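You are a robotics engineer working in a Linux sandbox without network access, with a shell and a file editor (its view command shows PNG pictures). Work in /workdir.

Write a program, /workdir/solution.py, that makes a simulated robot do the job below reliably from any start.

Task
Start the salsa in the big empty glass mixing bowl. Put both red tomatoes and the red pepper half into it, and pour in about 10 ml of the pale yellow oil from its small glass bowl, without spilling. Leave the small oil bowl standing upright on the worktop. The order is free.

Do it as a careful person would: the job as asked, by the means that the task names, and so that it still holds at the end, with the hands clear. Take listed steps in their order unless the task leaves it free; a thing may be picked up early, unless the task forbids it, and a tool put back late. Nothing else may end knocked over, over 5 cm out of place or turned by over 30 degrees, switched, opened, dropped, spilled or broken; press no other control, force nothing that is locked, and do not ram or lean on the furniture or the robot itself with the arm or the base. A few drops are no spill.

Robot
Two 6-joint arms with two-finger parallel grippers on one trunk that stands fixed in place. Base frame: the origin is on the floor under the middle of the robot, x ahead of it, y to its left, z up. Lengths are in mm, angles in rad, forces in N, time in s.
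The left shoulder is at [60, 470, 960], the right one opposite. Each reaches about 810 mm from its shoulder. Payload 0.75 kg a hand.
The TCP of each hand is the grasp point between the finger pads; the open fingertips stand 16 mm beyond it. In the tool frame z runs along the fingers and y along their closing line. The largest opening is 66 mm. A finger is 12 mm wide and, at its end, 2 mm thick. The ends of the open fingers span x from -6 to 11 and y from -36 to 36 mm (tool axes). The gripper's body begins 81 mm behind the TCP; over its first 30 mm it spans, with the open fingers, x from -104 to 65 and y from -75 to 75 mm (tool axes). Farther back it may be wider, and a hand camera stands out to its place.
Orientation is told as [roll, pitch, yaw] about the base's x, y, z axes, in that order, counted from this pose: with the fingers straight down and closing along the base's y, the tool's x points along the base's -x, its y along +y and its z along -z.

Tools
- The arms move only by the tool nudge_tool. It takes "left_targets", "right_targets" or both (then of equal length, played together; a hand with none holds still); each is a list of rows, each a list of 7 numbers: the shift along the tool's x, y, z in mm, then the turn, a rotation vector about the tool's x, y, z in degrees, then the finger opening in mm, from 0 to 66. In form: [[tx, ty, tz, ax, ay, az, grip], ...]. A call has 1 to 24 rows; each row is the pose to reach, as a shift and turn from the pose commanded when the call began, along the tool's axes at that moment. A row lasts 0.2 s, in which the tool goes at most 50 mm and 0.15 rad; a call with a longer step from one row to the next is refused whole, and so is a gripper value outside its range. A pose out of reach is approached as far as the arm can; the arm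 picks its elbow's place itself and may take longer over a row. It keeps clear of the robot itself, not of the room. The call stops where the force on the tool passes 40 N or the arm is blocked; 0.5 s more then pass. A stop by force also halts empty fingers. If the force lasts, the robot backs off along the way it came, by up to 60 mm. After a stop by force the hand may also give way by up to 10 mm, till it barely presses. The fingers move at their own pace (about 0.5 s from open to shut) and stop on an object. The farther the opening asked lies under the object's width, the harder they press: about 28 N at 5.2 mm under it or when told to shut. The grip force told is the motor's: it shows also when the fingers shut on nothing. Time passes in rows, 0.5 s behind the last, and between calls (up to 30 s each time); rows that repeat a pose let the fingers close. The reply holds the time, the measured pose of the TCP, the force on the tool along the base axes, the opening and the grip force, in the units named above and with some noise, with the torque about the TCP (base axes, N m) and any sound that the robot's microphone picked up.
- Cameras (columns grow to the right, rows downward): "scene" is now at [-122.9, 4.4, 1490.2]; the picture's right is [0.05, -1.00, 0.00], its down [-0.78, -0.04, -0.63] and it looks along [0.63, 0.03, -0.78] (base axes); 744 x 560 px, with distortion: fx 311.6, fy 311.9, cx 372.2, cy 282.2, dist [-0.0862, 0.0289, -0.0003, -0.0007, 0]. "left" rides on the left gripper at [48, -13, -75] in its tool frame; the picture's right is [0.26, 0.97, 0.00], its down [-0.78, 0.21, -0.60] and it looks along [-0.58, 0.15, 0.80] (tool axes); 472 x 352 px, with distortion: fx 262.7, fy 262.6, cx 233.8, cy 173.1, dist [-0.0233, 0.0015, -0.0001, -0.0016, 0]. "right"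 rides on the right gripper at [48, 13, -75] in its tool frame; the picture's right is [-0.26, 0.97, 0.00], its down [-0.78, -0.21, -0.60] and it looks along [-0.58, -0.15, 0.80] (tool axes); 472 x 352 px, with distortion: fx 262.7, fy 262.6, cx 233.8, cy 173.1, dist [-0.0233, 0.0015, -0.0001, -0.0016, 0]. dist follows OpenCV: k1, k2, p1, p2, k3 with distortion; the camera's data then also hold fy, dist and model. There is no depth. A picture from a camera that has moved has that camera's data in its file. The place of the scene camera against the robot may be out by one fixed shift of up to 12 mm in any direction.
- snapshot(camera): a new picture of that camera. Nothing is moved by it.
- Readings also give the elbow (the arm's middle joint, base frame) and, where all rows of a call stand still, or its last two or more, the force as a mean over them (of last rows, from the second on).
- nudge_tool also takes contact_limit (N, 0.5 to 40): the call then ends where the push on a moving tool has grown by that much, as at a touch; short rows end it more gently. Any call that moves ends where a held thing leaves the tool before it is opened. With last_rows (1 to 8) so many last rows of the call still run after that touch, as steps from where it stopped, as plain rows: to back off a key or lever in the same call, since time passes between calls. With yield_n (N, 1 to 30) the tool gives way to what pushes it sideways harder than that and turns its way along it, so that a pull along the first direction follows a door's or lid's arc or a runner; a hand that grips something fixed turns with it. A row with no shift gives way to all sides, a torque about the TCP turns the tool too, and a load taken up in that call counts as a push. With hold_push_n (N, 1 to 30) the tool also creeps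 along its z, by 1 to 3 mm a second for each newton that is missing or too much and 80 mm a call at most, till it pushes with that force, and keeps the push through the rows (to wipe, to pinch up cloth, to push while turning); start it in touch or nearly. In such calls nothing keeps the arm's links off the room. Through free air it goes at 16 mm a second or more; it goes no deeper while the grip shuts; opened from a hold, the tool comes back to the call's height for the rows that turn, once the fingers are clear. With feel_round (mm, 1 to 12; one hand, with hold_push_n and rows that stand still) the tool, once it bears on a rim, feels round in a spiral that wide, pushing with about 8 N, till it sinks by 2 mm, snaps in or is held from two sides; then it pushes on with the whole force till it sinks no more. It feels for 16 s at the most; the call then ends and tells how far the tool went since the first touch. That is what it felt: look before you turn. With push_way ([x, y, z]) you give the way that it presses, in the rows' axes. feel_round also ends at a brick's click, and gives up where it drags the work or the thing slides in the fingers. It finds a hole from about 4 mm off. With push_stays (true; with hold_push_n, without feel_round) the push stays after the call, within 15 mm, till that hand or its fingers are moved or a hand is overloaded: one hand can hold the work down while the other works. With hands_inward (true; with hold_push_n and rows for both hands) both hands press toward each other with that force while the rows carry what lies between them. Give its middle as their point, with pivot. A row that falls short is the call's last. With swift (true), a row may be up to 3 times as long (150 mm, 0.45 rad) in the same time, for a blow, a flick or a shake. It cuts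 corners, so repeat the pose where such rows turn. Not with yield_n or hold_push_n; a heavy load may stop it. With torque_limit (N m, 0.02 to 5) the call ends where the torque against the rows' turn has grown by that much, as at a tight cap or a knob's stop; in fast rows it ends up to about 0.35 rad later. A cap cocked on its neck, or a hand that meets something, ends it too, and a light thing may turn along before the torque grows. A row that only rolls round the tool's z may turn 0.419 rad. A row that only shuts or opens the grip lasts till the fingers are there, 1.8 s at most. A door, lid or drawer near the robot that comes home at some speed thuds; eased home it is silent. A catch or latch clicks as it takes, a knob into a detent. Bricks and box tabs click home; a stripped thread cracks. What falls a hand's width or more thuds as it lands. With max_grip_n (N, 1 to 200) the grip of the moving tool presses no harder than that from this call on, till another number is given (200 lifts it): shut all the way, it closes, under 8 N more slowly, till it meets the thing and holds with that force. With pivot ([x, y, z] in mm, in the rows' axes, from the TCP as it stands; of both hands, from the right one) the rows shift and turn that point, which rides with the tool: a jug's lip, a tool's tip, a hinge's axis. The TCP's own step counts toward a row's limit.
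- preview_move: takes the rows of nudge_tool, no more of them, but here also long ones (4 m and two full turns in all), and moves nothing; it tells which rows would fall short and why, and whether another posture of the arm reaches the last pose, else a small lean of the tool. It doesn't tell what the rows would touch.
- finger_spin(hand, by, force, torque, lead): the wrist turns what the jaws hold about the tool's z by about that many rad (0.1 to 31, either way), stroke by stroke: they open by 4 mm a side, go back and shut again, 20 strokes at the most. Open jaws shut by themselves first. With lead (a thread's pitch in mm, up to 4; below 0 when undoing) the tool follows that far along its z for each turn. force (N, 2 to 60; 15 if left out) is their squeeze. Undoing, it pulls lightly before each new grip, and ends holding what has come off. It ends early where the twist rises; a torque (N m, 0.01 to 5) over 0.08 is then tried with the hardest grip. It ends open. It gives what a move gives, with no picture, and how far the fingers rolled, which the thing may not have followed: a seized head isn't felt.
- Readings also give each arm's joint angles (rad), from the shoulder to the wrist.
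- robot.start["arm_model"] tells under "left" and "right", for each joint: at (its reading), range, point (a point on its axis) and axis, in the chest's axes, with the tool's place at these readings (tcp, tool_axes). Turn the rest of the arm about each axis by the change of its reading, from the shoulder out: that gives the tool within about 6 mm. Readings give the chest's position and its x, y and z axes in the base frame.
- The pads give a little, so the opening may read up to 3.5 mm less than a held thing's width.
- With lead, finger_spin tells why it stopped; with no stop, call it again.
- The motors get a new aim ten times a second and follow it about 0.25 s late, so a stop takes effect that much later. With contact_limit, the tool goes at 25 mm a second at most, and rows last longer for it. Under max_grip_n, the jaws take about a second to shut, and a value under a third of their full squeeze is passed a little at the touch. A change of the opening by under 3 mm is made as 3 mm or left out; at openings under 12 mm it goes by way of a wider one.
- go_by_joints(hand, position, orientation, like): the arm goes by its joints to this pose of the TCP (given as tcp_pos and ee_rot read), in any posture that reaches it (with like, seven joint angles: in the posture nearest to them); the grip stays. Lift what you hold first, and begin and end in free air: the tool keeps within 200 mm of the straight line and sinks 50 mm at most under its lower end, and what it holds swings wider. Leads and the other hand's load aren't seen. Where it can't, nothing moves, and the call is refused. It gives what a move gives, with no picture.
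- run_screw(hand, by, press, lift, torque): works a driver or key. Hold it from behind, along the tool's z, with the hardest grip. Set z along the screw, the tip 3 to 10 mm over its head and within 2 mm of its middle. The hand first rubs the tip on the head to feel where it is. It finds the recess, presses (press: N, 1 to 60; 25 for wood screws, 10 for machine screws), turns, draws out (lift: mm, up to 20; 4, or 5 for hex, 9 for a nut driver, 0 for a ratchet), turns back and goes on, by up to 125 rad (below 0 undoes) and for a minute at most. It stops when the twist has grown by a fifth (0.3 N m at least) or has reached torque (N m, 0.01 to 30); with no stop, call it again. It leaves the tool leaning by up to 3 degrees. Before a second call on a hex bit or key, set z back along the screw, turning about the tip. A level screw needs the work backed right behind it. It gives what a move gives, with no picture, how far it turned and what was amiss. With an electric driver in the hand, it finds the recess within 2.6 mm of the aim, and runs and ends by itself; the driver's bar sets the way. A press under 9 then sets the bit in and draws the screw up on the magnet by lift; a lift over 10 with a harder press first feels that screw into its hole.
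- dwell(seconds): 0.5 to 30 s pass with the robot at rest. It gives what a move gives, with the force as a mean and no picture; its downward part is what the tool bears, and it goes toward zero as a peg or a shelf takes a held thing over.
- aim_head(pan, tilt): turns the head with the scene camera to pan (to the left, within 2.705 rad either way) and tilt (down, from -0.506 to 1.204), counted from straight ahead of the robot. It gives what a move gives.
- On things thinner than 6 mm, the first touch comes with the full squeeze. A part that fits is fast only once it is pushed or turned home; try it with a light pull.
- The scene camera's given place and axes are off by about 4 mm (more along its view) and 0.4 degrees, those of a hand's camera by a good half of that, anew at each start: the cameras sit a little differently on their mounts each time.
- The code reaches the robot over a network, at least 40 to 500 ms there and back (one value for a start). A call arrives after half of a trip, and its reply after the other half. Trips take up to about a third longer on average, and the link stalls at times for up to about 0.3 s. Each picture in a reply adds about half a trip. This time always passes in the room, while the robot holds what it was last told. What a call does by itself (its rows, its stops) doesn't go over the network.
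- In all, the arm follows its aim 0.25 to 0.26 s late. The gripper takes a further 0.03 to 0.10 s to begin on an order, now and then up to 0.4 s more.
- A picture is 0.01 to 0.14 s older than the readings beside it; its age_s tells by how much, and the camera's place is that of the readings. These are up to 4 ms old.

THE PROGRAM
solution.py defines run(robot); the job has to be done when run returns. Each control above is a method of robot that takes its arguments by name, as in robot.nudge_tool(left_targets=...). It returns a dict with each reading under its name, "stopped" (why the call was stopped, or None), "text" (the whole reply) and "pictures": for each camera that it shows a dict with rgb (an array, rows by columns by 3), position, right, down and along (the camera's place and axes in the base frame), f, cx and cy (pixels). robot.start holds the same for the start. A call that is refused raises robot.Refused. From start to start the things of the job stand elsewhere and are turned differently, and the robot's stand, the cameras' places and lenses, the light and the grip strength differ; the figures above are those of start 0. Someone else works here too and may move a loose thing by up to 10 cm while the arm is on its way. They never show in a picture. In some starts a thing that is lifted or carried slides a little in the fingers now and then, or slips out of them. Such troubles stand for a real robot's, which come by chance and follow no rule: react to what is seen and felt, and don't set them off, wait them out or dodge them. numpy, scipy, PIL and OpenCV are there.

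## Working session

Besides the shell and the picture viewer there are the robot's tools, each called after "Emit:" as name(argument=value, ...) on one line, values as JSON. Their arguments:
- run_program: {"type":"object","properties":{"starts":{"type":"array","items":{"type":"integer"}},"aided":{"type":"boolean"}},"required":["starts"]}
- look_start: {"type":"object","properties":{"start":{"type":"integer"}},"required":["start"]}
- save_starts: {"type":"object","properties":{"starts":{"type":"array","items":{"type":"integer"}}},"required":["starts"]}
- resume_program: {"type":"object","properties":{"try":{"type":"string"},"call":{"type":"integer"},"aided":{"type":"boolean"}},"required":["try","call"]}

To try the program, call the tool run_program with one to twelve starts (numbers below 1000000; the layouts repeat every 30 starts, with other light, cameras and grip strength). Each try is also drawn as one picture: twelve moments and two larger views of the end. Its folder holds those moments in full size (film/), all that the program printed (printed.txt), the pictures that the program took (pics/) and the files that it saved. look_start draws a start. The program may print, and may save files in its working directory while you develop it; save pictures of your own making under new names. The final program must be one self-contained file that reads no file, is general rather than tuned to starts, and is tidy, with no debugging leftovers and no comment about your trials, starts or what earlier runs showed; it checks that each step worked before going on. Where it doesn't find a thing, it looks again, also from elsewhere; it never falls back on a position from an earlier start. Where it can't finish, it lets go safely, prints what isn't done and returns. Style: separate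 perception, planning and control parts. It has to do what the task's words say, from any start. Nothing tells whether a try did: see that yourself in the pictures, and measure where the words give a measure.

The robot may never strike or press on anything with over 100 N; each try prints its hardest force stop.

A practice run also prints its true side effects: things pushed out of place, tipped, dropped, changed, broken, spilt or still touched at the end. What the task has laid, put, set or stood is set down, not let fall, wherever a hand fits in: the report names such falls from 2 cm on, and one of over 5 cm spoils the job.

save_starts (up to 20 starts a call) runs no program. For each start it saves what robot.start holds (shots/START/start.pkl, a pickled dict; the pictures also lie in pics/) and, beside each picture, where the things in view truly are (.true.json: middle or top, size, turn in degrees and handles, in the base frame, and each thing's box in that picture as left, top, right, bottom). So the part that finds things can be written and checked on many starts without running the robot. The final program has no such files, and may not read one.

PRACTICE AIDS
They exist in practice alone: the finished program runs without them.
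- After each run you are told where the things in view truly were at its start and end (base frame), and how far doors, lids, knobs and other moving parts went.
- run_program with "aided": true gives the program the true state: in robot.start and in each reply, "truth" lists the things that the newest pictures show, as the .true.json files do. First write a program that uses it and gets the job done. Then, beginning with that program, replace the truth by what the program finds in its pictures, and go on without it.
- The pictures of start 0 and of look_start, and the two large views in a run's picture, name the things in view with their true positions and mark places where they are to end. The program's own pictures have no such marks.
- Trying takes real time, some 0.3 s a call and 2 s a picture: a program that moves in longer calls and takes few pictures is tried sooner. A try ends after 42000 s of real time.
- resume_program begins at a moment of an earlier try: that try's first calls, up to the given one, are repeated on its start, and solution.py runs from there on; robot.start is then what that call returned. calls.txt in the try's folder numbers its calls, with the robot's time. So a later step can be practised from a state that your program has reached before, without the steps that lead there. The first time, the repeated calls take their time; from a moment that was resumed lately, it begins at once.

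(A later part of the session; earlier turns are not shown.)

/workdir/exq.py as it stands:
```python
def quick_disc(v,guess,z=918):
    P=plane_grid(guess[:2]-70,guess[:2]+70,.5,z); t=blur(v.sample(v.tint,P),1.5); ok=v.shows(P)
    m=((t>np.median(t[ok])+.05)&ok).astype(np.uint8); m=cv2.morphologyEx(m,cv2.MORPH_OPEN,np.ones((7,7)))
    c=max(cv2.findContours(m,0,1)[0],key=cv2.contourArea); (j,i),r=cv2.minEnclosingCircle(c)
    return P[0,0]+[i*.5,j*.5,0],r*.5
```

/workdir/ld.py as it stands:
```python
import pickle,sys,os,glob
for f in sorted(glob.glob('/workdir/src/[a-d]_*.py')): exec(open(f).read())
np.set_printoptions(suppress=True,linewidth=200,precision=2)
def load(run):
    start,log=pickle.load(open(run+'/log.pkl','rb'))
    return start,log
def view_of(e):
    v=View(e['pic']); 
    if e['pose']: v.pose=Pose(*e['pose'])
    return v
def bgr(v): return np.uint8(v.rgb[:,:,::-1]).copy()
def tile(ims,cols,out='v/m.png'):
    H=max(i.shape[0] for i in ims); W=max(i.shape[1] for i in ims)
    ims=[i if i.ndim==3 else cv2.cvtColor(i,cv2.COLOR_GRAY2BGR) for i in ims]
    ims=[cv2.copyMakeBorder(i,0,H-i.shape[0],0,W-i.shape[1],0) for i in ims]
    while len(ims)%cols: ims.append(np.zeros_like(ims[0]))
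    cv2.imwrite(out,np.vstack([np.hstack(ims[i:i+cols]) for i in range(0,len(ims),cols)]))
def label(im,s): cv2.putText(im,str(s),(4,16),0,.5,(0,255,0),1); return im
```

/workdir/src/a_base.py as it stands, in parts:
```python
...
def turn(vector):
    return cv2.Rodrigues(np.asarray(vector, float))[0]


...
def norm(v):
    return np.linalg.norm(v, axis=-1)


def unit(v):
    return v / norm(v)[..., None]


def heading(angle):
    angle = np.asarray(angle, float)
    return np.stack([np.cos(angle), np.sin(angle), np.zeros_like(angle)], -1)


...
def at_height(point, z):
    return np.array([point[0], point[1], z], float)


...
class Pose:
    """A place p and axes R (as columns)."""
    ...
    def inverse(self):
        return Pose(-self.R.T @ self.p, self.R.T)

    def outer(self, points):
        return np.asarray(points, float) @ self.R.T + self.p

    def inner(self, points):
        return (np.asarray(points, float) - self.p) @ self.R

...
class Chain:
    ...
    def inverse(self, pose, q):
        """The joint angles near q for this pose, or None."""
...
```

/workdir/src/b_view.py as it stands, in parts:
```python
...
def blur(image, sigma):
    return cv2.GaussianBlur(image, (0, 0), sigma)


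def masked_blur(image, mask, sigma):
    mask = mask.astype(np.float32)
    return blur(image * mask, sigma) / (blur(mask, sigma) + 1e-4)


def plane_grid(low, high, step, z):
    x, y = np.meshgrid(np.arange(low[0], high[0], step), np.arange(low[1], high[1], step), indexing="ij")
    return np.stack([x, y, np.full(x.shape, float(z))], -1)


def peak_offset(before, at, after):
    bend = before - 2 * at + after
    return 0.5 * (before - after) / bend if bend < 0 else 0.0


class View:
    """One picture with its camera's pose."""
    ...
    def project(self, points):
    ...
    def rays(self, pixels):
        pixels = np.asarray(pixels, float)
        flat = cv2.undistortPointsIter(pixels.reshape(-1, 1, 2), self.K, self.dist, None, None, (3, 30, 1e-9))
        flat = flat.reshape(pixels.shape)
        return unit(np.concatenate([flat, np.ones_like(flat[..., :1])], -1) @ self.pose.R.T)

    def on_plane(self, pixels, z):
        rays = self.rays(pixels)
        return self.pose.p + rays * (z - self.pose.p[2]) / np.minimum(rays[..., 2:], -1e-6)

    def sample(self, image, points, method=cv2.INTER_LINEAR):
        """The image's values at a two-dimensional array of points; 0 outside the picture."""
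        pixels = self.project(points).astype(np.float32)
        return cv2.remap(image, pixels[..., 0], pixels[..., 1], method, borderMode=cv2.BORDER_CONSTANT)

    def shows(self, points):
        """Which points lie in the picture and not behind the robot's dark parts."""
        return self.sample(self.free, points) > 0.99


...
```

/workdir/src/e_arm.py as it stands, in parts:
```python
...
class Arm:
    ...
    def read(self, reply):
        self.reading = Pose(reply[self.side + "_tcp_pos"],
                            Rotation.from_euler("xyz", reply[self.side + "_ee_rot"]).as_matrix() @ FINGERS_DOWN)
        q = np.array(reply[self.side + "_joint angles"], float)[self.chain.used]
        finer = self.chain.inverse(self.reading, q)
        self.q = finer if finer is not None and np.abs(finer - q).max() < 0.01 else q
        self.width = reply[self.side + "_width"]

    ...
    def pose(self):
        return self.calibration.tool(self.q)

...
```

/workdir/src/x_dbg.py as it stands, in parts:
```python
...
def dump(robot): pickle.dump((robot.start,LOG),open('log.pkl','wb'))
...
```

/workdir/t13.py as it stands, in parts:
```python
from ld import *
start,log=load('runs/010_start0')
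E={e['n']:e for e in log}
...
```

View /workdir/v/m.png

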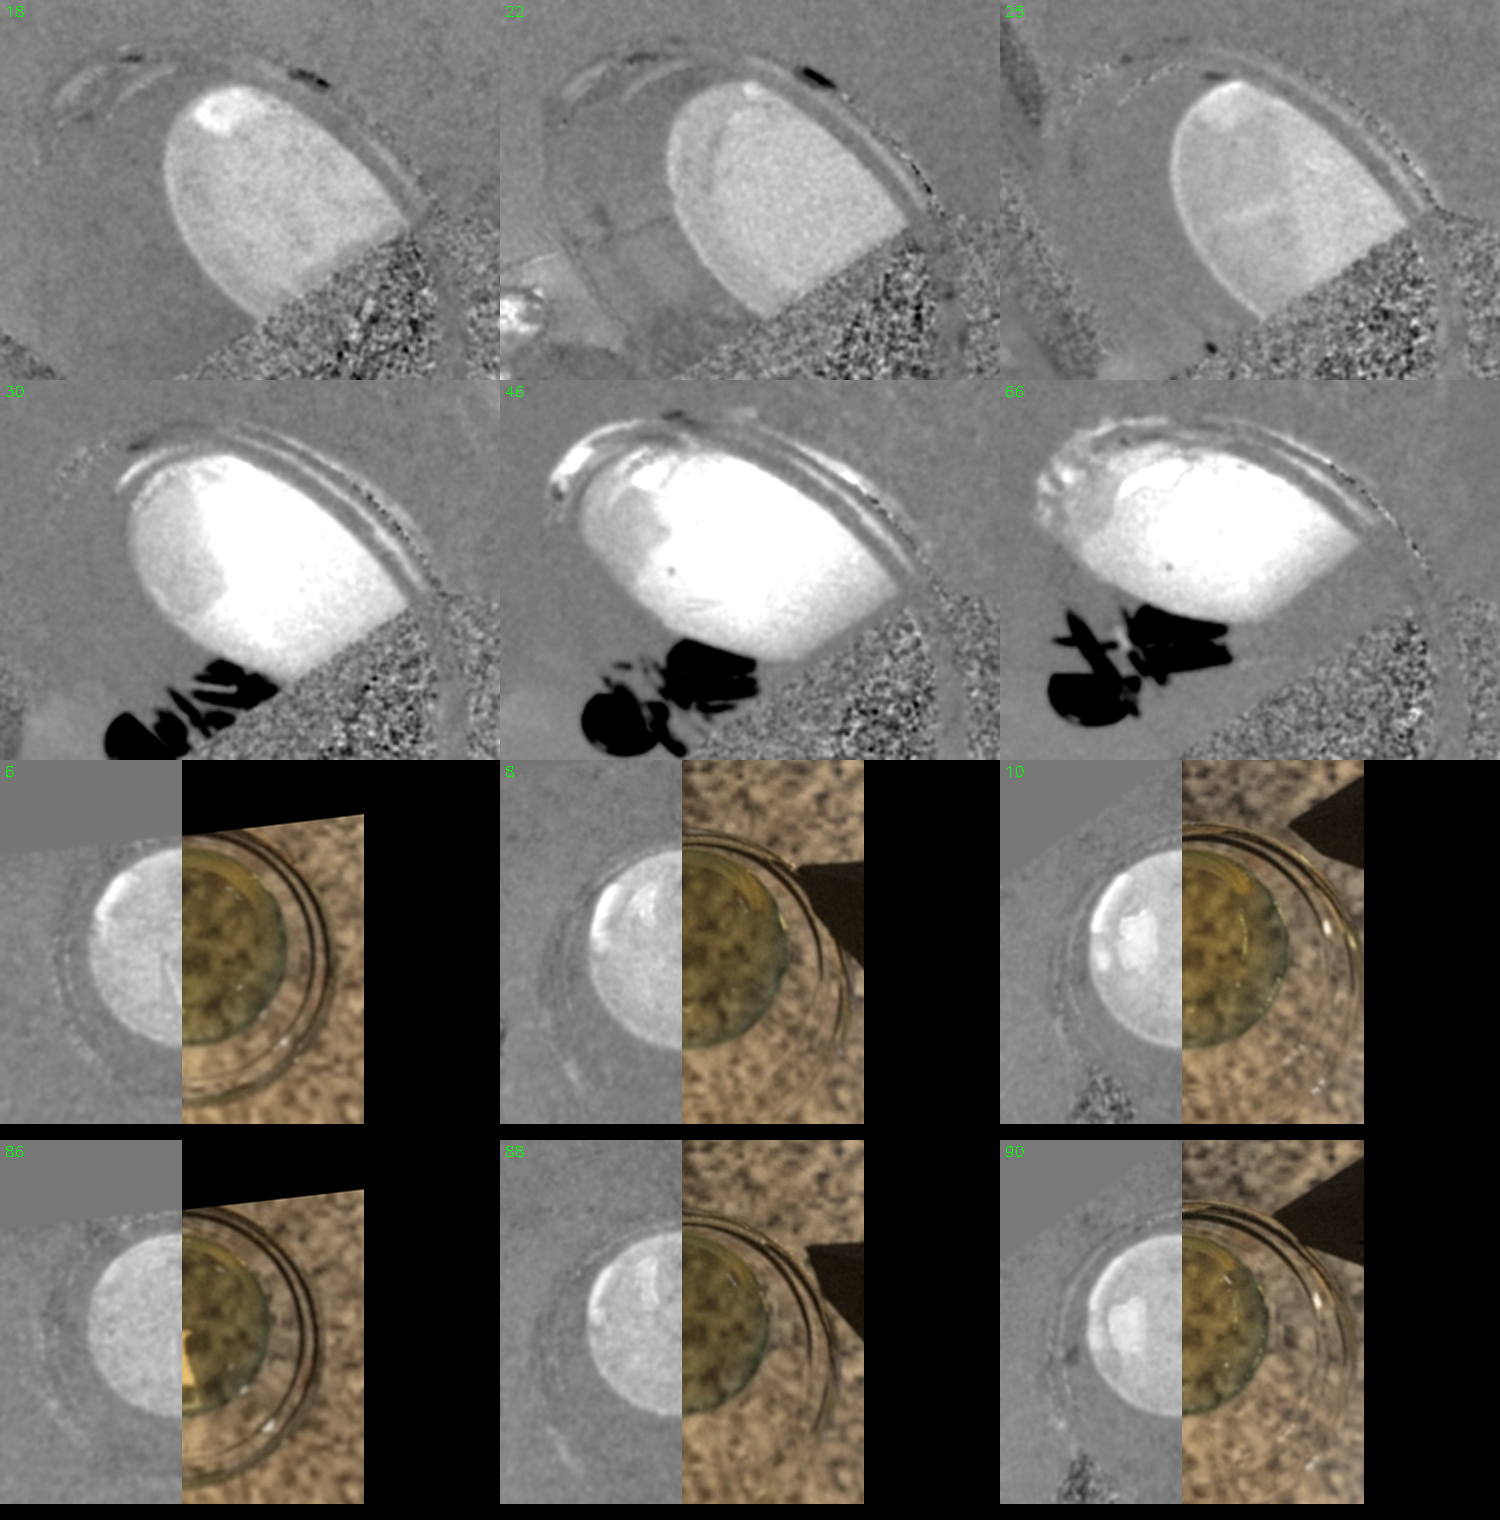

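```bash
cd /workdir; cat > t14.py <<'E'
from ld import *
def disc_edges(v,c,r,reach=3.):
    ang=np.linspace(0,2*np.pi,120,endpoint=False); s=np.arange(-reach-2,reach+2.01,.2)
    P=c+heading(ang)[:,None]*(r+s)[None,:,None]
    t=v.sample(v.tint,P); ok=v.shows(P).all(1)
    t=cv2.GaussianBlur(np.vstack([t[-6:],t,t[:6]]),(0,0),sigmaX=2.5,sigmaY=1)[6:-6]
    g=-np.gradient(t,axis=1)[:,10:-10]; k=g.argmax(1); ok&=(k>0)&(k<g.shape[1]-1)
    out=[]
    for i in np.where(ok)[0]:
        out.append(c+heading(ang[i])*(r+s[10+k[i]]+.2*peak_offset(*g[i,k[i]-1:k[i]+2])))
    return np.array(out)
def fit_circle(p,c,r):
    f=least_squares(lambda x:norm(p[:,:2]-x[:2])-x[2],[c[0],c[1],r],loss='cauchy',f_scale=.3)
    return at_height(f.x,c[2]),f.x[2],np.median(np.abs(f.fun))
exec(open('exq.py').read())
if __name__=='__main__':
  for run,groups in (('010_start0',[(6,8,10,13,16),(86,88,90)]),('008_start0',[(7,11,14,17,20)])):
    start,log=load('runs/'+run); E={e['n']:e for e in log}
    for g in groups:
        px=[]
        for n in g:
            v=view_of(E[n]); c,r=quick_disc(v,np.array([488,-300,0.]),914)
            for _ in range(2):
                p=disc_edges(v,c,r); c,r,res=fit_circle(p,c,r)
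            print(n,v.pose.p-c,c,'r %.2f res %.2f n %d'%(r,res,len(p))); px.append((v,v.project(p)))
        def f(x): return np.concatenate([norm(v.on_plane(q,x[3])[:,:2]-x[:2])-x[2] for v,q in px[:3]])
        print('joint',least_squares(f,[c[0],c[1],r,914],loss='cauchy',f_scale=.3).x)
E
python3 t14.py
```

```text
6 [-47.13 -11.63 227.66] [ 489.54 -298.12  914.  ] r 32.76 res 0.13 n 91
8 [-70.64 -17.35 141.03] [ 490.44 -298.07  914.  ] r 32.95 res 0.11 n 107
10 [-53.18 -30.85 131.47] [ 490.23 -297.95  914.  ] r 33.07 res 0.11 n 88
13 [-86.19 -49.9  127.37] [ 491.15 -297.76  914.  ] r 32.71 res 0.13 n 86
16 [-76.18 -47.56  87.05] [ 494.41 -299.1   914.  ] r 29.93 res 0.46 n 70
joint [ 489.2  -298.39   32.39  916.47]
86 [-46.71  -2.39 220.11] [ 489.17 -301.15  914.  ] r 30.04 res 0.10 n 99
88 [-71.44 -13.36 148.25] [ 488.81 -301.41  914.  ] r 30.05 res 0.11 n 114
90 [-49.04 -30.82 130.26] [ 489.07 -301.53  914.  ] r 30.01 res 0.13 n 98
joint [ 489.45 -301.22   30.28  912.76]
7 [-49.74 -14.13 229.63] [ 489.65 -297.95  914.  ] r 32.68 res 0.15 n 90
11 [-74.68 -16.51 149.39] [ 490.45 -298.02  914.  ] r 32.92 res 0.12 n 111
14 [-51.55 -33.08 133.52] [ 490.38 -298.07  914.  ] r 32.95 res 0.12 n 90
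17 [-84.49 -55.21 138.67] [ 490.88 -297.78  914.  ] r 32.61 res 0.19 n 98
20 [-75.01 -53.96  92.66] [ 493.35 -298.11  914.  ] r 31.19 res 0.23 n 63
joint [ 489.39 -298.31   32.45  916.1 ]
```

```bash
cd /workdir; cat > t15.py <<'E'
from ld import *
from scipy.optimize import brentq
from scipy.interpolate import PchipInterpolator
start,log=load('runs/010_start0'); E={e['n']:e for e in log}
ZK=np.array([0,2,5,9,13,18,24,34.])  # above floor
def prof(x):
    z=x[0]+ZK*(38-x[0])/34; f=PchipInterpolator(z,x[1:]); zz=np.linspace(x[0],38,140); return zz,f(zz)
def volume(P,th,h):
    "liquid below plane: z cos - x sin = h"
    z,r=P; d=np.clip(((z*np.cos(th)-h)/max(np.sin(th),1e-3))/r,-1,1)
    return np.trapezoid(r*r*(np.arccos(d)-d*np.sqrt(1-d*d)),z)/1000
def cap(P,th,over=0): return volume(P,th,38*np.cos(th)-P[1][-1]*np.sin(th)+over)
def level(P,th,V): return brentq(lambda h:volume(P,th,h)-V,-60,60)
def dist(P,B,v,px,V):
    n=B.R.T@UP; th=np.arccos(n[2]); h=level(P,th,V) if V else 38*np.cos(th)-P[1][-1]*np.sin(th)+.5
    p=B.inner(v.on_plane(px,B.p[2]+h)); sl=np.interp(p[:,2],P[0],np.gradient(P[1],P[0]))
    return (norm(p[:,:2])-np.interp(p[:,2],*P))/np.sqrt(1+(sl*np.sin(th))**2)
def edges(v):
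    t=blur(v.tint,.8); bg=np.median(t[20:190,10:200][v.free[20:190,10:200]>0][::3]); bg=np.median(t[2:14,130:240])
    m=((t>bg+.04)&(v.free>0)).astype(np.uint8); m=cv2.morphologyEx(m,cv2.MORPH_OPEN,np.ones((7,7)))
    c=max(cv2.findContours(m,0,1)[0],key=cv2.contourArea)[:,0].astype(float)
    cs=np.stack([cv2.GaussianBlur(np.r_[c[-20:,i],c[:,i],c[:20,i]][None],(0,0),4)[0,20:-20] for i in (0,1)],1)
    tg=unit(np.roll(cs,-1,0)-np.roll(cs,1,0)); nr=np.c_[-tg[:,1],tg[:,0]]; nr*=np.sign(np.mean(np.sum(nr*(cs-cs.mean(0)),1)))
    s=np.arange(-5,5.01,.25); q=(cs[:,None]+nr[:,None]*s[None,:,None]).astype(np.float32)
    pr=cv2.remap(t,q[...,0],q[...,1],1); g=-np.gradient(pr,axis=1); k=g[:,4:-4].argmax(1)+4
    p=q[np.arange(len(q)),k]
    ok=(cv2.remap(v.free,q[...,0],q[...,1],1).min(1)>.9)&(pr.min(1)>bg-.06)&(p[:,1]>62+(p[:,0]-100)*.8)&(p[:,1]>62)
    return p[ok][::2].astype(float)
pre=[18,20,22,25,27,30,36,41,46]; mid=[54,59,64,69]; post=[72,76,81]
D={n:(view_of(E[n]),) for n in pre+mid+post}; D={n:(v[0],edges(v[0])) for n,v in D.items()}
C0=D[18][0].pose.inverse()@Pose([489.3,-299.3,900],np.eye(3))
def bowl(x,v): return v.pose@C0@Pose(x[:3],turn([x[3],x[4],0]))
def res(x):
    P=prof(x[6:]); r=[]
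    for n,(v,px) in D.items(): r.append(dist(P,bowl(x,v),v,px,28 if n in pre else x[5] if n in post else None)/(.3 if n not in mid else 1.5))
    tilt=[np.degrees(np.arccos(bowl(x,D[n][0]).R[2,2]))-t for n,t in ((22,1),(30,18),(36,23),(41,27),(46,30),(54,33),(59,36),(64,39),(69,42))]
    h=level(P,0,28)
    return np.r_[np.concatenate(r),np.array(tilt)/.3,(cap(P,np.radians(40.6))-20)/.05,(cap(P,np.radians(50.3))-10)/.05,(h-16.1)/.05,(np.interp(h,*P)-32.4)/.02,(x[-1]-40.5)/.3,np.diff(np.diff(x[7:])/np.diff(ZK))/.3,(x[6]-3.5)/.3]
x0=np.r_[0,0,0,0,0,18.5,4,19,23,26.5,30,33,36,38.5,40.5]
f=least_squares(res,x0,loss='soft_l1',x_scale=np.r_[1,1,1,.02,.02,[1]*10]); x=f.x; print(x, np.degrees(x[3:5])); P=prof(x[6:]); print(f.fun[-22:])
print([(d,round(cap(P,np.radians(d)),1)) for d in range(20,70,5)])
print([(V,round(level(P,0,V),2),round(np.interp(level(P,0,V),*P),2)) for V in (10,15,18.5,20,25,28,30,35,40)])
ims=[]
for n,(v,px) in D.items():
    d=dist(P,bowl(x,v),v,px,28 if n in pre else x[5] if n in post else None); print(n,len(px),'%.2f %.2f'%(np.median(d),np.std(d)))
    im=cv2.resize(bgr(v),None,fx=2,fy=2,interpolation=cv2.INTER_CUBIC)
    for p in px: cv2.circle(im,np.int32(p*2+1),1,(0,0,255),-1)
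    for r,z in((43.5,38),(43.5,29)):
        for p in v.project(bowl(x,v).outer(heading(np.linspace(0,6.28,60))*r+[0,0,z])): cv2.circle(im,np.int32(p*2+1),1,(0,255,0),-1)
    if n in (18,25,36,46,64,76): ims.append(label(im[:400,:500].copy(),n))
tile(ims,3); pickle.dump((x,C0),open('/tmp/fit.pkl','wb')) if 0 else 0
E
python3 t15.py
```

```text
[ 3.06  3.36 -7.94  0.03  0.16 17.83  2.47 10.98 20.9  34.5  24.08 35.69 37.84 37.8  40.71] [1.51 8.97]
[-23.86  26.59  19.16  17.01  17.6   16.23  16.21  15.53  16.8   16.27   0.28  -8.5  -27.9   -0.6    0.7   -1.42 -23.8   18.36  -8.23  -1.46   0.99  -3.45]
[(20, np.float64(66.6)), (25, np.float64(52.5)), (30, np.float64(39.5)), (35, np.float64(29.0)), (40, np.float64(20.9)), (45, np.float64(14.6)), (50, np.float64(9.8)), (55, np.float64(6.3)), (60, np.float64(3.7)), (65, np.float64(2.0))]
[(10, 7.59, np.float64(34.47)), (15, 9.1, np.float64(31.74)), (18.5, 10.38, np.float64(27.11)), (20, 10.93, np.float64(25.44)), (25, 13.47, np.float64(27.61)), (28, 14.71, np.float64(32.39)), (30, 15.24, np.float64(34.14)), (35, 16.51, np.float64(36.02)), (40, 17.58, np.float64(36.7))]
18 94 -2.17 4.00
20 69 0.33 3.80
22 54 0.48 0.94
25 65 0.36 2.65
27 58 -0.93 0.62
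30 47 0.04 0.61
36 48 0.03 0.96
41 49 -0.07 1.62
46 66 -0.18 1.43
54 66 -0.08 1.73
59 70 1.68 1.17
64 61 2.17 1.54
69 55 1.48 1.02
72 58 -0.32 1.40
76 58 0.65 1.84
81 100 -0.18 2.51
```

View /workdir/v/m.png

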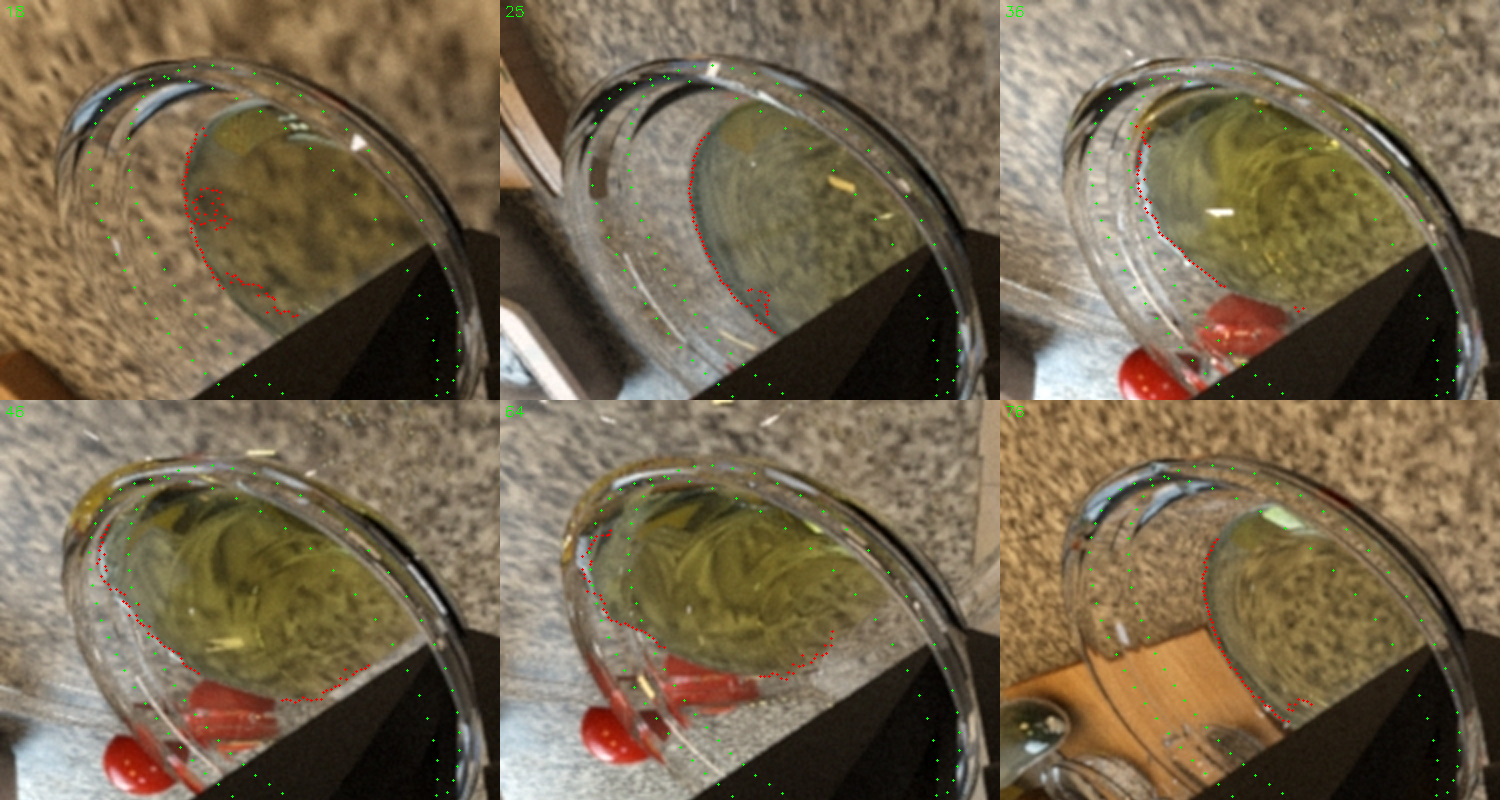

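```bash
cd /workdir; cat > t16.py <<'E'
from ld import *
start,log=load('runs/010_start0'); E={e['n']:e for e in log}
ns=[20,22,25,27,30,36,41,46,51,56,61,66,72,76]
V=[view_of(E[n]) for n in ns]
m=np.mean([v.rgb for v in V],0)
def ridge(v):
    g=blur(v.grey,.6); gx,gy=cv2.Sobel(g,5,1,0),cv2.Sobel(g,5,0,1); a,b=blur(gx*gx-gy*gy,1),blur(2*gx*gy,1); return a,b
a,b=np.mean([ridge(v) for v in V],0); s=np.sqrt(np.hypot(a,b))
C0=view_of(E[18]).pose.inverse()@Pose([489.3,-299.3,900],np.eye(3)); v=V[0]
ims=[cv2.resize(np.uint8(np.clip(i[10:230,10:260],0,255)),None,fx=3,fy=3,interpolation=cv2.INTER_CUBIC) for i in (m[...,::-1]*1.5,np.dstack([s*250]*3))]
ims.append(ims[0].copy())
for r,z in((43.5,38),(43.5,29),(40.5,38)):
    for p in v.project((v.pose@C0).outer(heading(np.linspace(0,6.28,90))*r+[0,0,z])): cv2.circle(ims[2],np.int32((p-10)*3+1.5),1,(0,255,0),-1)
tile(ims,2)
E
python3 t16.py
```

```text
(no output)
```

View /workdir/v/m.png

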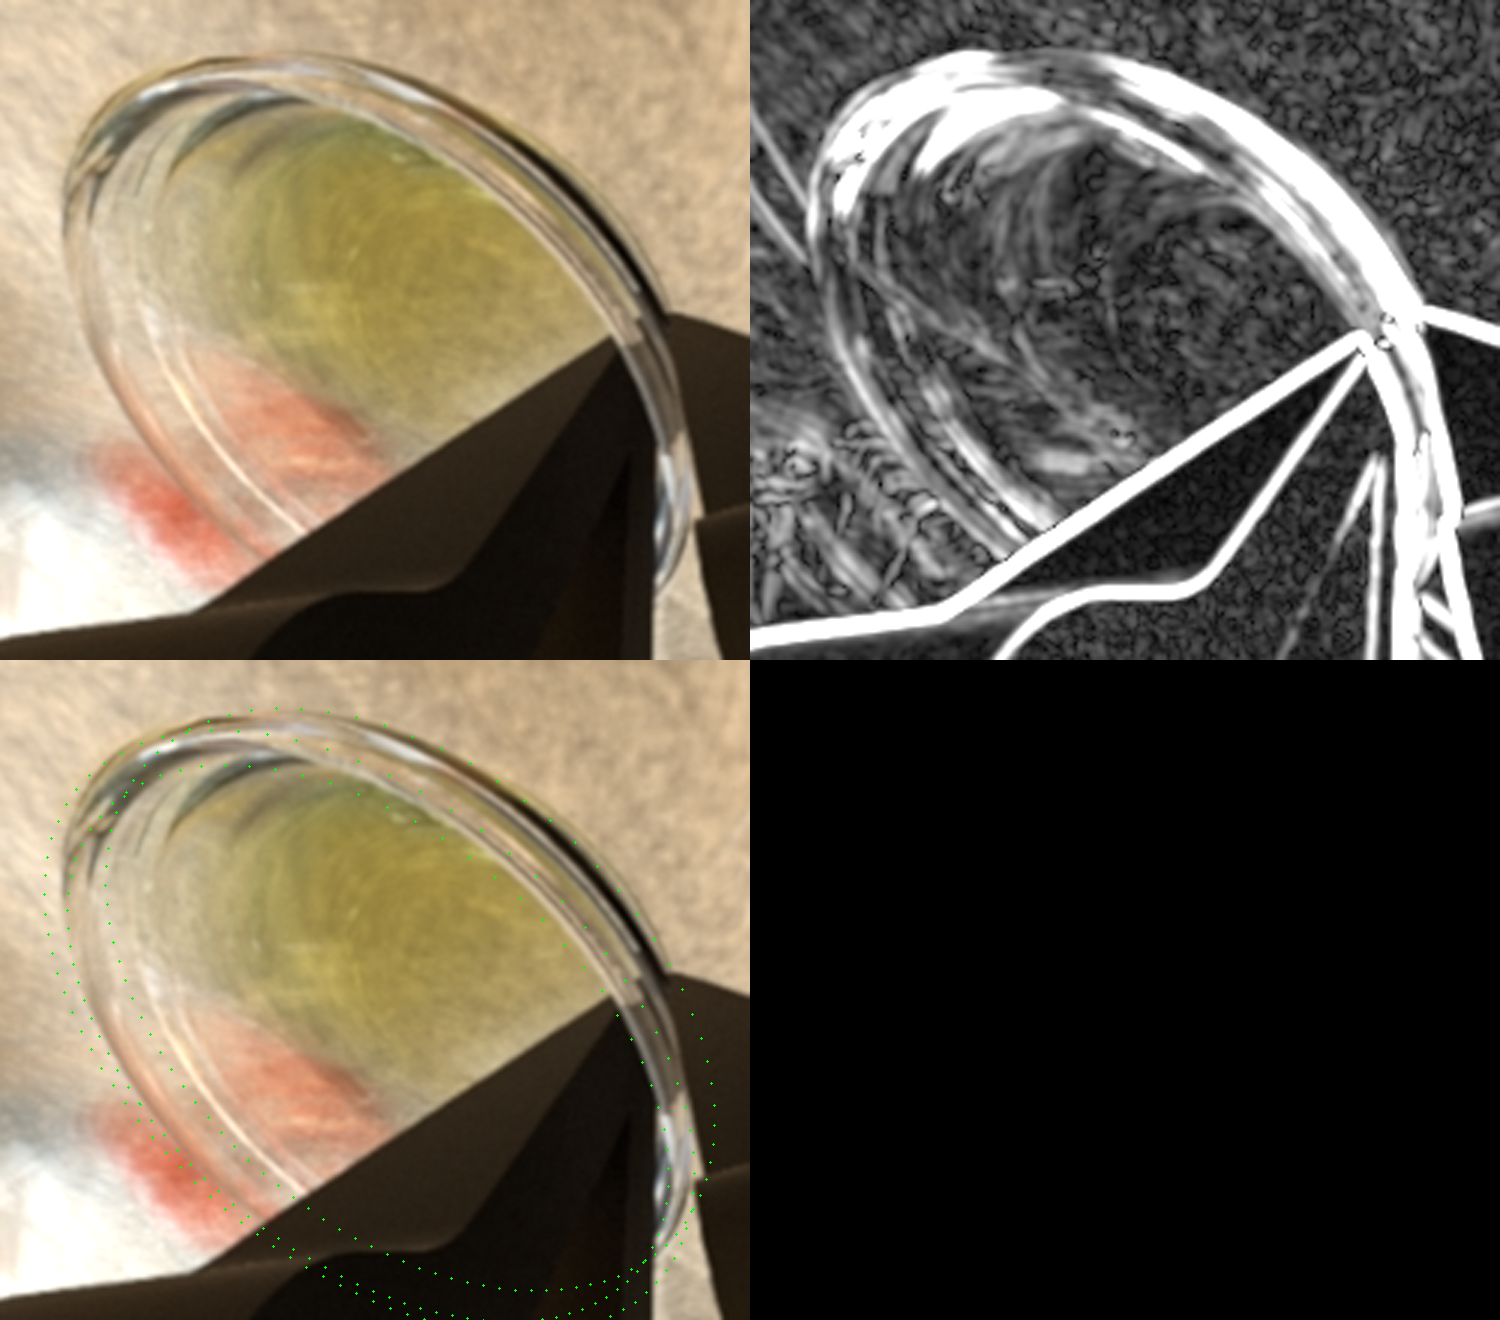

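```bash
cd /workdir; python3 - <<'E'
s=open('t15.py').read()
s=s.replace("m=((t>bg+.04)&(v.free>0)).astype(np.uint8)","F=np.zeros_like(v.free); cv2.fillPoly(F,[np.array([(0,0),(300,0),(300,100),(212,118),(72,208),(0,215)])],1); v.free=F; m=((t>bg+.04)&(v.free>0)).astype(np.uint8)")
s=s.replace("def res(x):","""far=np.array([(65,225),(68,180),(90,130),(130,92),(180,68),(73,300),(95,365),(135,440),(190,510),(245,555)])/3+10-.33
near=np.array([(300,93),(380,118),(450,152),(520,210),(575,275),(612,335),(635,385),(655,450)])/3+10-.33
def rim(x,px,z):
    v=D[22][0]; B=bowl(x,v); o=B.inner(v.pose.p); d=v.rays(px)@B.R; return norm((o+d*(z-o[2])/d[:,2:])[:,:2])
def rob(r): return np.sign(r)*np.sqrt(np.log1p(r*r))
def res(x):""")
s=s.replace("return np.r_[np.concatenate(r),","return np.r_[rob(np.concatenate(r))*.5,(rim(x,near,37.3)-x[-1])/.15,(rim(x,far,37.3)-x[-1]-2.3)/.2,x[:3]/.7,")
s=s.replace("(x[-1]-40.5)/.3,","").replace("loss='soft_l1',","").replace("/.05,(cap","/.2,(cap").replace("-10)/.05","-10)/.2").replace("(h-16.1)/.05","(h-16.1)/.2").replace("32.4)/.02","32.4)/.05").replace("np.diff(ZK))/.3","np.diff(ZK))/np.array([.7,.5,.25,.15,.15,.15])").replace("(x[6]-3.5)/.3","(x[6]-3.5)/.7")
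s=s.replace("36,38.5,40.5]","35.5,37.5,38.5]").replace("((43.5,38),(43.5,29))","((x[-1],37.3),(x[-1]+2.3,37.3))").replace("f.fun[-22:]","f.fun[-41:]")
open('t15.py','w').write(s)
E
python3 t15.py | sed 's/np.float64//g'
```

```text
[ 0.01 -1.6   0.21  0.04 -0.03 17.75  4.05 22.6  25.23 29.53 31.86 32.87 33.49 35.01 38.24] [ 2.3  -1.69]
[ 0.32  0.46  2.94  1.4  -0.76 -2.18 -2.18  0.33 -1.92  0.46  0.85  0.29  0.65 -2.5  -2.24  0.81  4.86  0.6   0.01 -2.28  0.3   7.12  1.68  0.61  1.54  0.23  0.55  0.3   1.34  0.71 -1.67 -1.01 -6.68
 -0.26  0.17 -1.7  -1.32 -0.85  0.86  0.46  0.78]
[(20, (62.5)), (25, (49.6)), (30, (37.8)), (35, (28.0)), (40, (20.5)), (45, (14.6)), (50, (10.0)), (55, (6.5)), (60, (3.8)), (65, (1.8))]
[(10, 8.71, (29.2)), (15, 10.62, (30.69)), (18.5, 11.64, (31.27)), (20, 12.12, (31.5)), (25, 13.81, (32.11)), (28, 14.76, (32.39)), (30, 15.28, (32.52)), (35, 16.75, (32.82)), (40, 18.22, (33.04))]
18 92 -1.64 3.90
20 61 0.99 1.65
22 53 1.00 1.00
25 64 0.66 2.64
27 57 -0.86 0.52
30 47 -0.17 0.58
36 47 -0.36 0.67
41 48 -0.54 1.20
46 52 -0.32 0.96
54 66 -3.65 6.16
59 70 -1.76 5.10
64 61 -0.93 5.01
69 55 -0.95 4.38
72 56 0.05 1.02
76 52 0.01 1.86
81 98 -2.07 3.89
```

View /workdir/v/m.png

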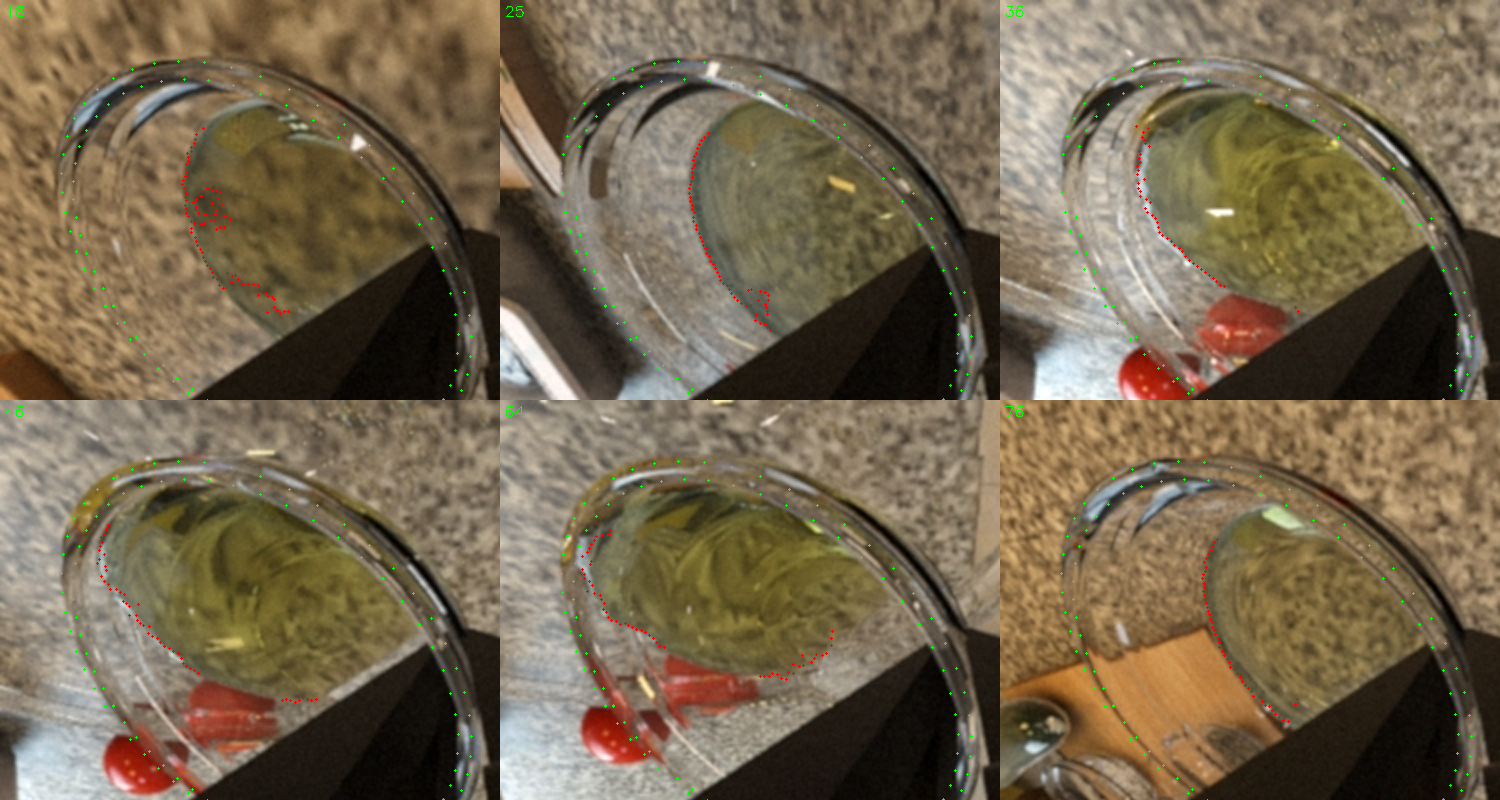

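```bash
cd /workdir; cat > t17.py <<'E'
from ld import *
import json
def things(s): return json.load(open(f'shots/{s}/pics/000_scene.true.json'))['things']
def rim_score(view,low,high,radius,z,step=2.):
    P=plane_grid(np.array(low)-radius,np.array(high)+radius,step,z)
    g=view.sample(view.grey,P,cv2.INTER_CUBIC); ok=cv2.erode(view.shows(P).astype(np.uint8),np.ones((3,3)))
    gx,gy=np.gradient(blur(g,.5)); e=blur(gx*gx+gy*gy,1); e=e+np.median(e[ok>0])*2
    a,b=blur(gx*gx-gy*gy,1)/e*ok,blur(2*gx*gy,1)/e*ok
    n=int(radius/step)+5; x,y=np.mgrid[-n:n+1,-n:n+1]*step; r=np.hypot(x,y)+1e-9; w=np.exp(-.5*((r-radius)/2.5)**2); w/=w.sum()
    S=cv2.filter2D(a,-1,w*(x*x-y*y)/r**2,borderType=0)+cv2.filter2D(b,-1,w*2*x*y/r**2,borderType=0)
    return P,S
if __name__=='__main__':
  out=[]
  for s in range(30):
    st=pickle.load(open(f'shots/{s}/start.pkl','rb')); v=View(st['pictures']['scene']); T=things(s)
    big=[t for t in T if t['name']=='glass mixing bowl'][0]['centre']
    best=[]
    for R in (94,96,98,100,102,104,106):
        P,S=rim_score(v,(250,-350),(750,350),R,998); k=np.unravel_index(S.argmax(),S.shape); c=P[k]
        S2=S[norm(P-c)>25].max(); best.append((S[k],R,S2,c))
    m=max(best,key=lambda b:b[0]); print(s,np.array([b[0] for b in best]),m[1],'2nd %.2f'%m[2],(m[3]-big)[:2])
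E
python3 t17.py
```

```text
0 [0.35 0.4  0.43 0.47 0.49 0.46 0.42] 102 2nd 0.25 [0. 3.]
1 [0.43 0.46 0.47 0.47 0.47 0.42 0.34] 100 2nd 0.19 [ 1. 13.]
2 [0.36 0.43 0.47 0.47 0.5  0.5  0.44] 102 2nd 0.19 [8. 5.]
3 [0.49 0.5  0.51 0.52 0.49 0.43 0.35] 100 2nd 0.21 [-14.   2.]
4 [0.31 0.35 0.37 0.36 0.37 0.4  0.38] 104 2nd 0.17 [ 8. -4.]
5 [0.42 0.46 0.46 0.52 0.55 0.53 0.46] 102 2nd 0.21 [-4.  8.]
6 [0.33 0.37 0.39 0.44 0.47 0.44 0.36] 102 2nd 0.21 [-4. -4.]
7 [0.33 0.36 0.37 0.38 0.4  0.39 0.36] 102 2nd 0.15 [-8. 12.]
8 [0.28 0.33 0.35 0.35 0.38 0.37 0.33] 102 2nd 0.18 [1. 1.]
9 [0.38 0.42 0.45 0.49 0.53 0.51 0.45] 102 2nd 0.21 [-3. -3.]
10 [0.3  0.34 0.35 0.4  0.43 0.43 0.39] 102 2nd 0.20 [-8. -6.]
11 [0.34 0.4  0.43 0.45 0.46 0.43 0.36] 102 2nd 0.18 [10.  0.]
12 [0.38 0.42 0.45 0.49 0.49 0.44 0.37] 102 2nd 0.18 [-2.  1.]
13 [0.32 0.34 0.36 0.41 0.43 0.39 0.32] 102 2nd 0.16 [-4.  0.]
14 [0.38 0.41 0.42 0.45 0.48 0.47 0.43] 102 2nd 0.26 [2. 8.]
15 [0.35 0.41 0.45 0.49 0.5  0.48 0.41] 102 2nd 0.27 [-10.  -6.]
16 [0.45 0.45 0.45 0.48 0.48 0.43 0.35] 100 2nd 0.29 [-11.   5.]
17 [0.31 0.36 0.37 0.37 0.41 0.4  0.36] 102 2nd 0.16 [-2.  6.]
18 [0.43 0.48 0.5  0.54 0.54 0.49 0.4 ] 100 2nd 0.23 [-6.  5.]
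19 [0.32 0.35 0.39 0.43 0.44 0.41 0.34] 102 2nd 0.21 [ 1. -2.]
20 [0.41 0.44 0.44 0.46 0.47 0.45 0.4 ] 102 2nd 0.25 [-6.  4.]
21 [0.41 0.44 0.43 0.43 0.44 0.41 0.35] 96 2nd 0.23 [-6.  0.]
22 [0.45 0.46 0.48 0.5  0.47 0.41 0.31] 100 2nd 0.32 [-14.   0.]
23 [0.39 0.43 0.45 0.47 0.48 0.45 0.38] 102 2nd 0.20 [-7. -1.]
24 [0.39 0.43 0.44 0.44 0.45 0.43 0.38] 102 2nd 0.22 [-9. -9.]
25 [0.43 0.48 0.51 0.52 0.54 0.52 0.47] 102 2nd 0.21 [ -5. -10.]
26 [0.38 0.41 0.43 0.46 0.48 0.46 0.4 ] 102 2nd 0.22 [-18.  -1.]
27 [0.35 0.39 0.43 0.45 0.43 0.39 0.33] 100 2nd 0.25 [-19.  -2.]
28 [0.34 0.38 0.4  0.45 0.49 0.48 0.42] 102 2nd 0.32 [-4.  2.]
29 [0.31 0.32 0.34 0.36 0.39 0.41 0.41] 104 2nd 0.19 [12.  6.]
```

```bash
cd /workdir; cat > src/c_find.py <<'E'


# ---------------------------------------------------------------- perception: the things of the job

ZONE = np.array([[200.0, -540.0], [830.0, 480.0]])     # the part of the worktop that the hands can reach
TOMATO_RADIUS = 22.5
PEPPER_HEIGHT = 29.0
BIG_RIM, BIG_HEIGHT = 102.0, 98.0
SMALL_RIM, SMALL_HEIGHT = 39.5, 38.0


def in_zone(point):
    return bool(np.all(point[:2] > ZONE[0]) and np.all(point[:2] < ZONE[1]))


def disc_kernel(inner, outer, step):
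    n = int(outer / step) + 1
    x, y = np.mgrid[-n:n + 1, -n:n + 1] * step
    return x, y, ((np.hypot(x, y) >= inner) & (np.hypot(x, y) <= outer)).astype(np.float32)


def fit_circle(points, centre, radius, scale):
    fit = least_squares(lambda x: norm(points[:, :2] - x[:2]) - x[2], [centre[0], centre[1], radius],
                        loss="cauchy", f_scale=scale)
    return at_height(fit.x, centre[2]), fit.x[2], np.abs(fit.fun)


def find_mixing_bowl(view):
    """The middle of the big bowl's foot, from the edges that run round its rim; or None."""
    step = 2.0
    points = plane_grid(ZONE[0] - BIG_RIM, ZONE[1] + BIG_RIM, step, TOP + BIG_HEIGHT)
    seen = cv2.erode(view.shows(points).astype(np.uint8), np.ones((3, 3), np.uint8)) > 0
    if not seen.any():
        return None
    grey = blur(view.grey, max(0.3, 0.4 * step * view.f / (view.pose.p[2] - TOP)))
    gx, gy = np.gradient(blur(view.sample(grey, points, cv2.INTER_CUBIC), 0.5))
    energy = blur(gx * gx + gy * gy, 1)
    weight = seen / (energy + 2 * np.median(energy[seen]) + 1e-9)
    x, y, _ = disc_kernel(0, BIG_RIM + 8, step)
    ring = np.exp(-0.5 * ((np.hypot(x, y) - BIG_RIM) / 2.5) ** 2)
    ring /= ring.sum() * (x * x + y * y + 1e-9)
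    score = (cv2.filter2D(blur(gx * gx - gy * gy, 1) * weight, -1, ring * (x * x - y * y), borderType=0)
             + cv2.filter2D(blur(2 * gx * gy, 1) * weight, -1, ring * 2 * x * y, borderType=0))
    best = np.unravel_index(score.argmax(), score.shape)
    rival = score[norm(points - points[best]) > 30].max()
    return at_height(points[best], TOP) if score[best] > max(0.25, 1.25 * rival) else None


def spot_oil(view, away_from=None):
    """Roughly where a pale yellow disc lies on bare worktop, or None."""
    step = 2.0
    points = plane_grid(ZONE[0] - 60, ZONE[1] + 60, step, TOP + 15)
    seen = view.shows(points)
    if not seen.any():
        return None
    tint = view.sample(blur(view.tint, 1), points)
    bare = seen & (np.abs(tint - np.median(tint[seen])) < 0.05)
    tint = (tint - masked_blur(tint, bare, 30)) * seen

    def share(mask, inner, outer):
        kernel = disc_kernel(inner, outer, step)[2]
        count = cv2.filter2D(seen.astype(np.float32), -1, kernel / kernel.sum(), borderType=0)
        return cv2.filter2D((mask * seen).astype(np.float32), -1, kernel / kernel.sum(), borderType=0) / np.maximum(count, 0.6)

    oily = np.clip(tint / 0.06, 0, 1)
    score = share(oily * (tint < 0.3), 0, 27) - 2 * share(oily, 38, 60)
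    if away_from is not None:
        score[norm((points - away_from)[..., :2]) < BIG_RIM + 25] = 0
    best = np.unravel_index(score.argmax(), score.shape)
    return points[best] if score[best] > 0.3 and in_zone(points[best]) else None


def red_mask(view):
    tint = blur(view.tint, 0.7)
    red = (tint < np.median(tint[view.free > 0]) - 0.3) & (blur(view.rgb[..., 0], 0.7) > 25)
    return cv2.morphologyEx(red.astype(np.uint8), cv2.MORPH_OPEN, np.ones((3, 3), np.uint8))
E
cat > t18.py <<'E'
from t17 import *
ims=[]
for s in range(30):
    st=pickle.load(open(f'shots/{s}/start.pkl','rb')); v=View(st['pictures']['scene']); T=things(s)
    g=lambda n:[np.array(t['centre']) for t in T if t['name']==n]
    big=find_mixing_bowl(v); oil=spot_oil(v,big)
    print(s,(big-g('glass mixing bowl')[0])[:2],None if oil is None else oil[:2]-(g('oil bowl')[0][:2] if g('oil bowl') else 0))
    if s in (0,1,2,3,5,6):
        P=plane_grid((200,-560),(850,480),1.5,922); m=v.sample(red_mask(v).astype(np.float32),P)>.5; im=np.uint8(v.sample(v.rgb,P)[...,::-1]).copy(); im[m]=(255,0,0); ims.append(label(im[::-1,::-1].copy(),s))
tile(ims,2)
E
python3 t18.py
```

```text
0 [0. 3.] [-2.  1.]
1 [ 1. 13.] [ 7. 12.]
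2 [8. 5.] [13.  0.]
3 [-14.   2.] [-8.  6.]
4 [ 8. -6.] [ 10. -11.]
5 [-4.  8.] [-2.  7.]
6 [-4. -4.] [-1. -8.]
7 [-8. 12.] [-5. 12.]
8 [1. 1.] [ 7. -2.]
9 [-3. -3.] [ 3. -7.]
10 [-6. -6.] [ -4. -10.]
11 [10.  0.] [17. -1.]
12 [-2.  1.] [2. 2.]
13 [-4.  0.] [-2. -3.]
14 [2. 8.] [2. 6.]
15 [-10.  -6.] [-6. -8.]
16 [-11.   5.] [-7.  8.]
17 [-2.  6.] [0. 2.]
18 [-4.  5.] [-5. 10.]
19 [ 1. -2.] [ 4. -1.]
20 [-6.  4.] [-2.  4.]
21 [0. 0.] [1. 1.]
22 [-12.   0.] [-9.  0.]
23 [-7. -1.] [ 1. -2.]
24 [ -9. -11.] [ -5. -11.]
25 [ -3. -10.] [  1. -14.]
26 [-18.  -1.] [-20.   1.]
27 [-19.  -4.] [-19.   2.]
28 [-2.  2.] [1. 1.]
29 [10.  4.] [14.  4.]
```

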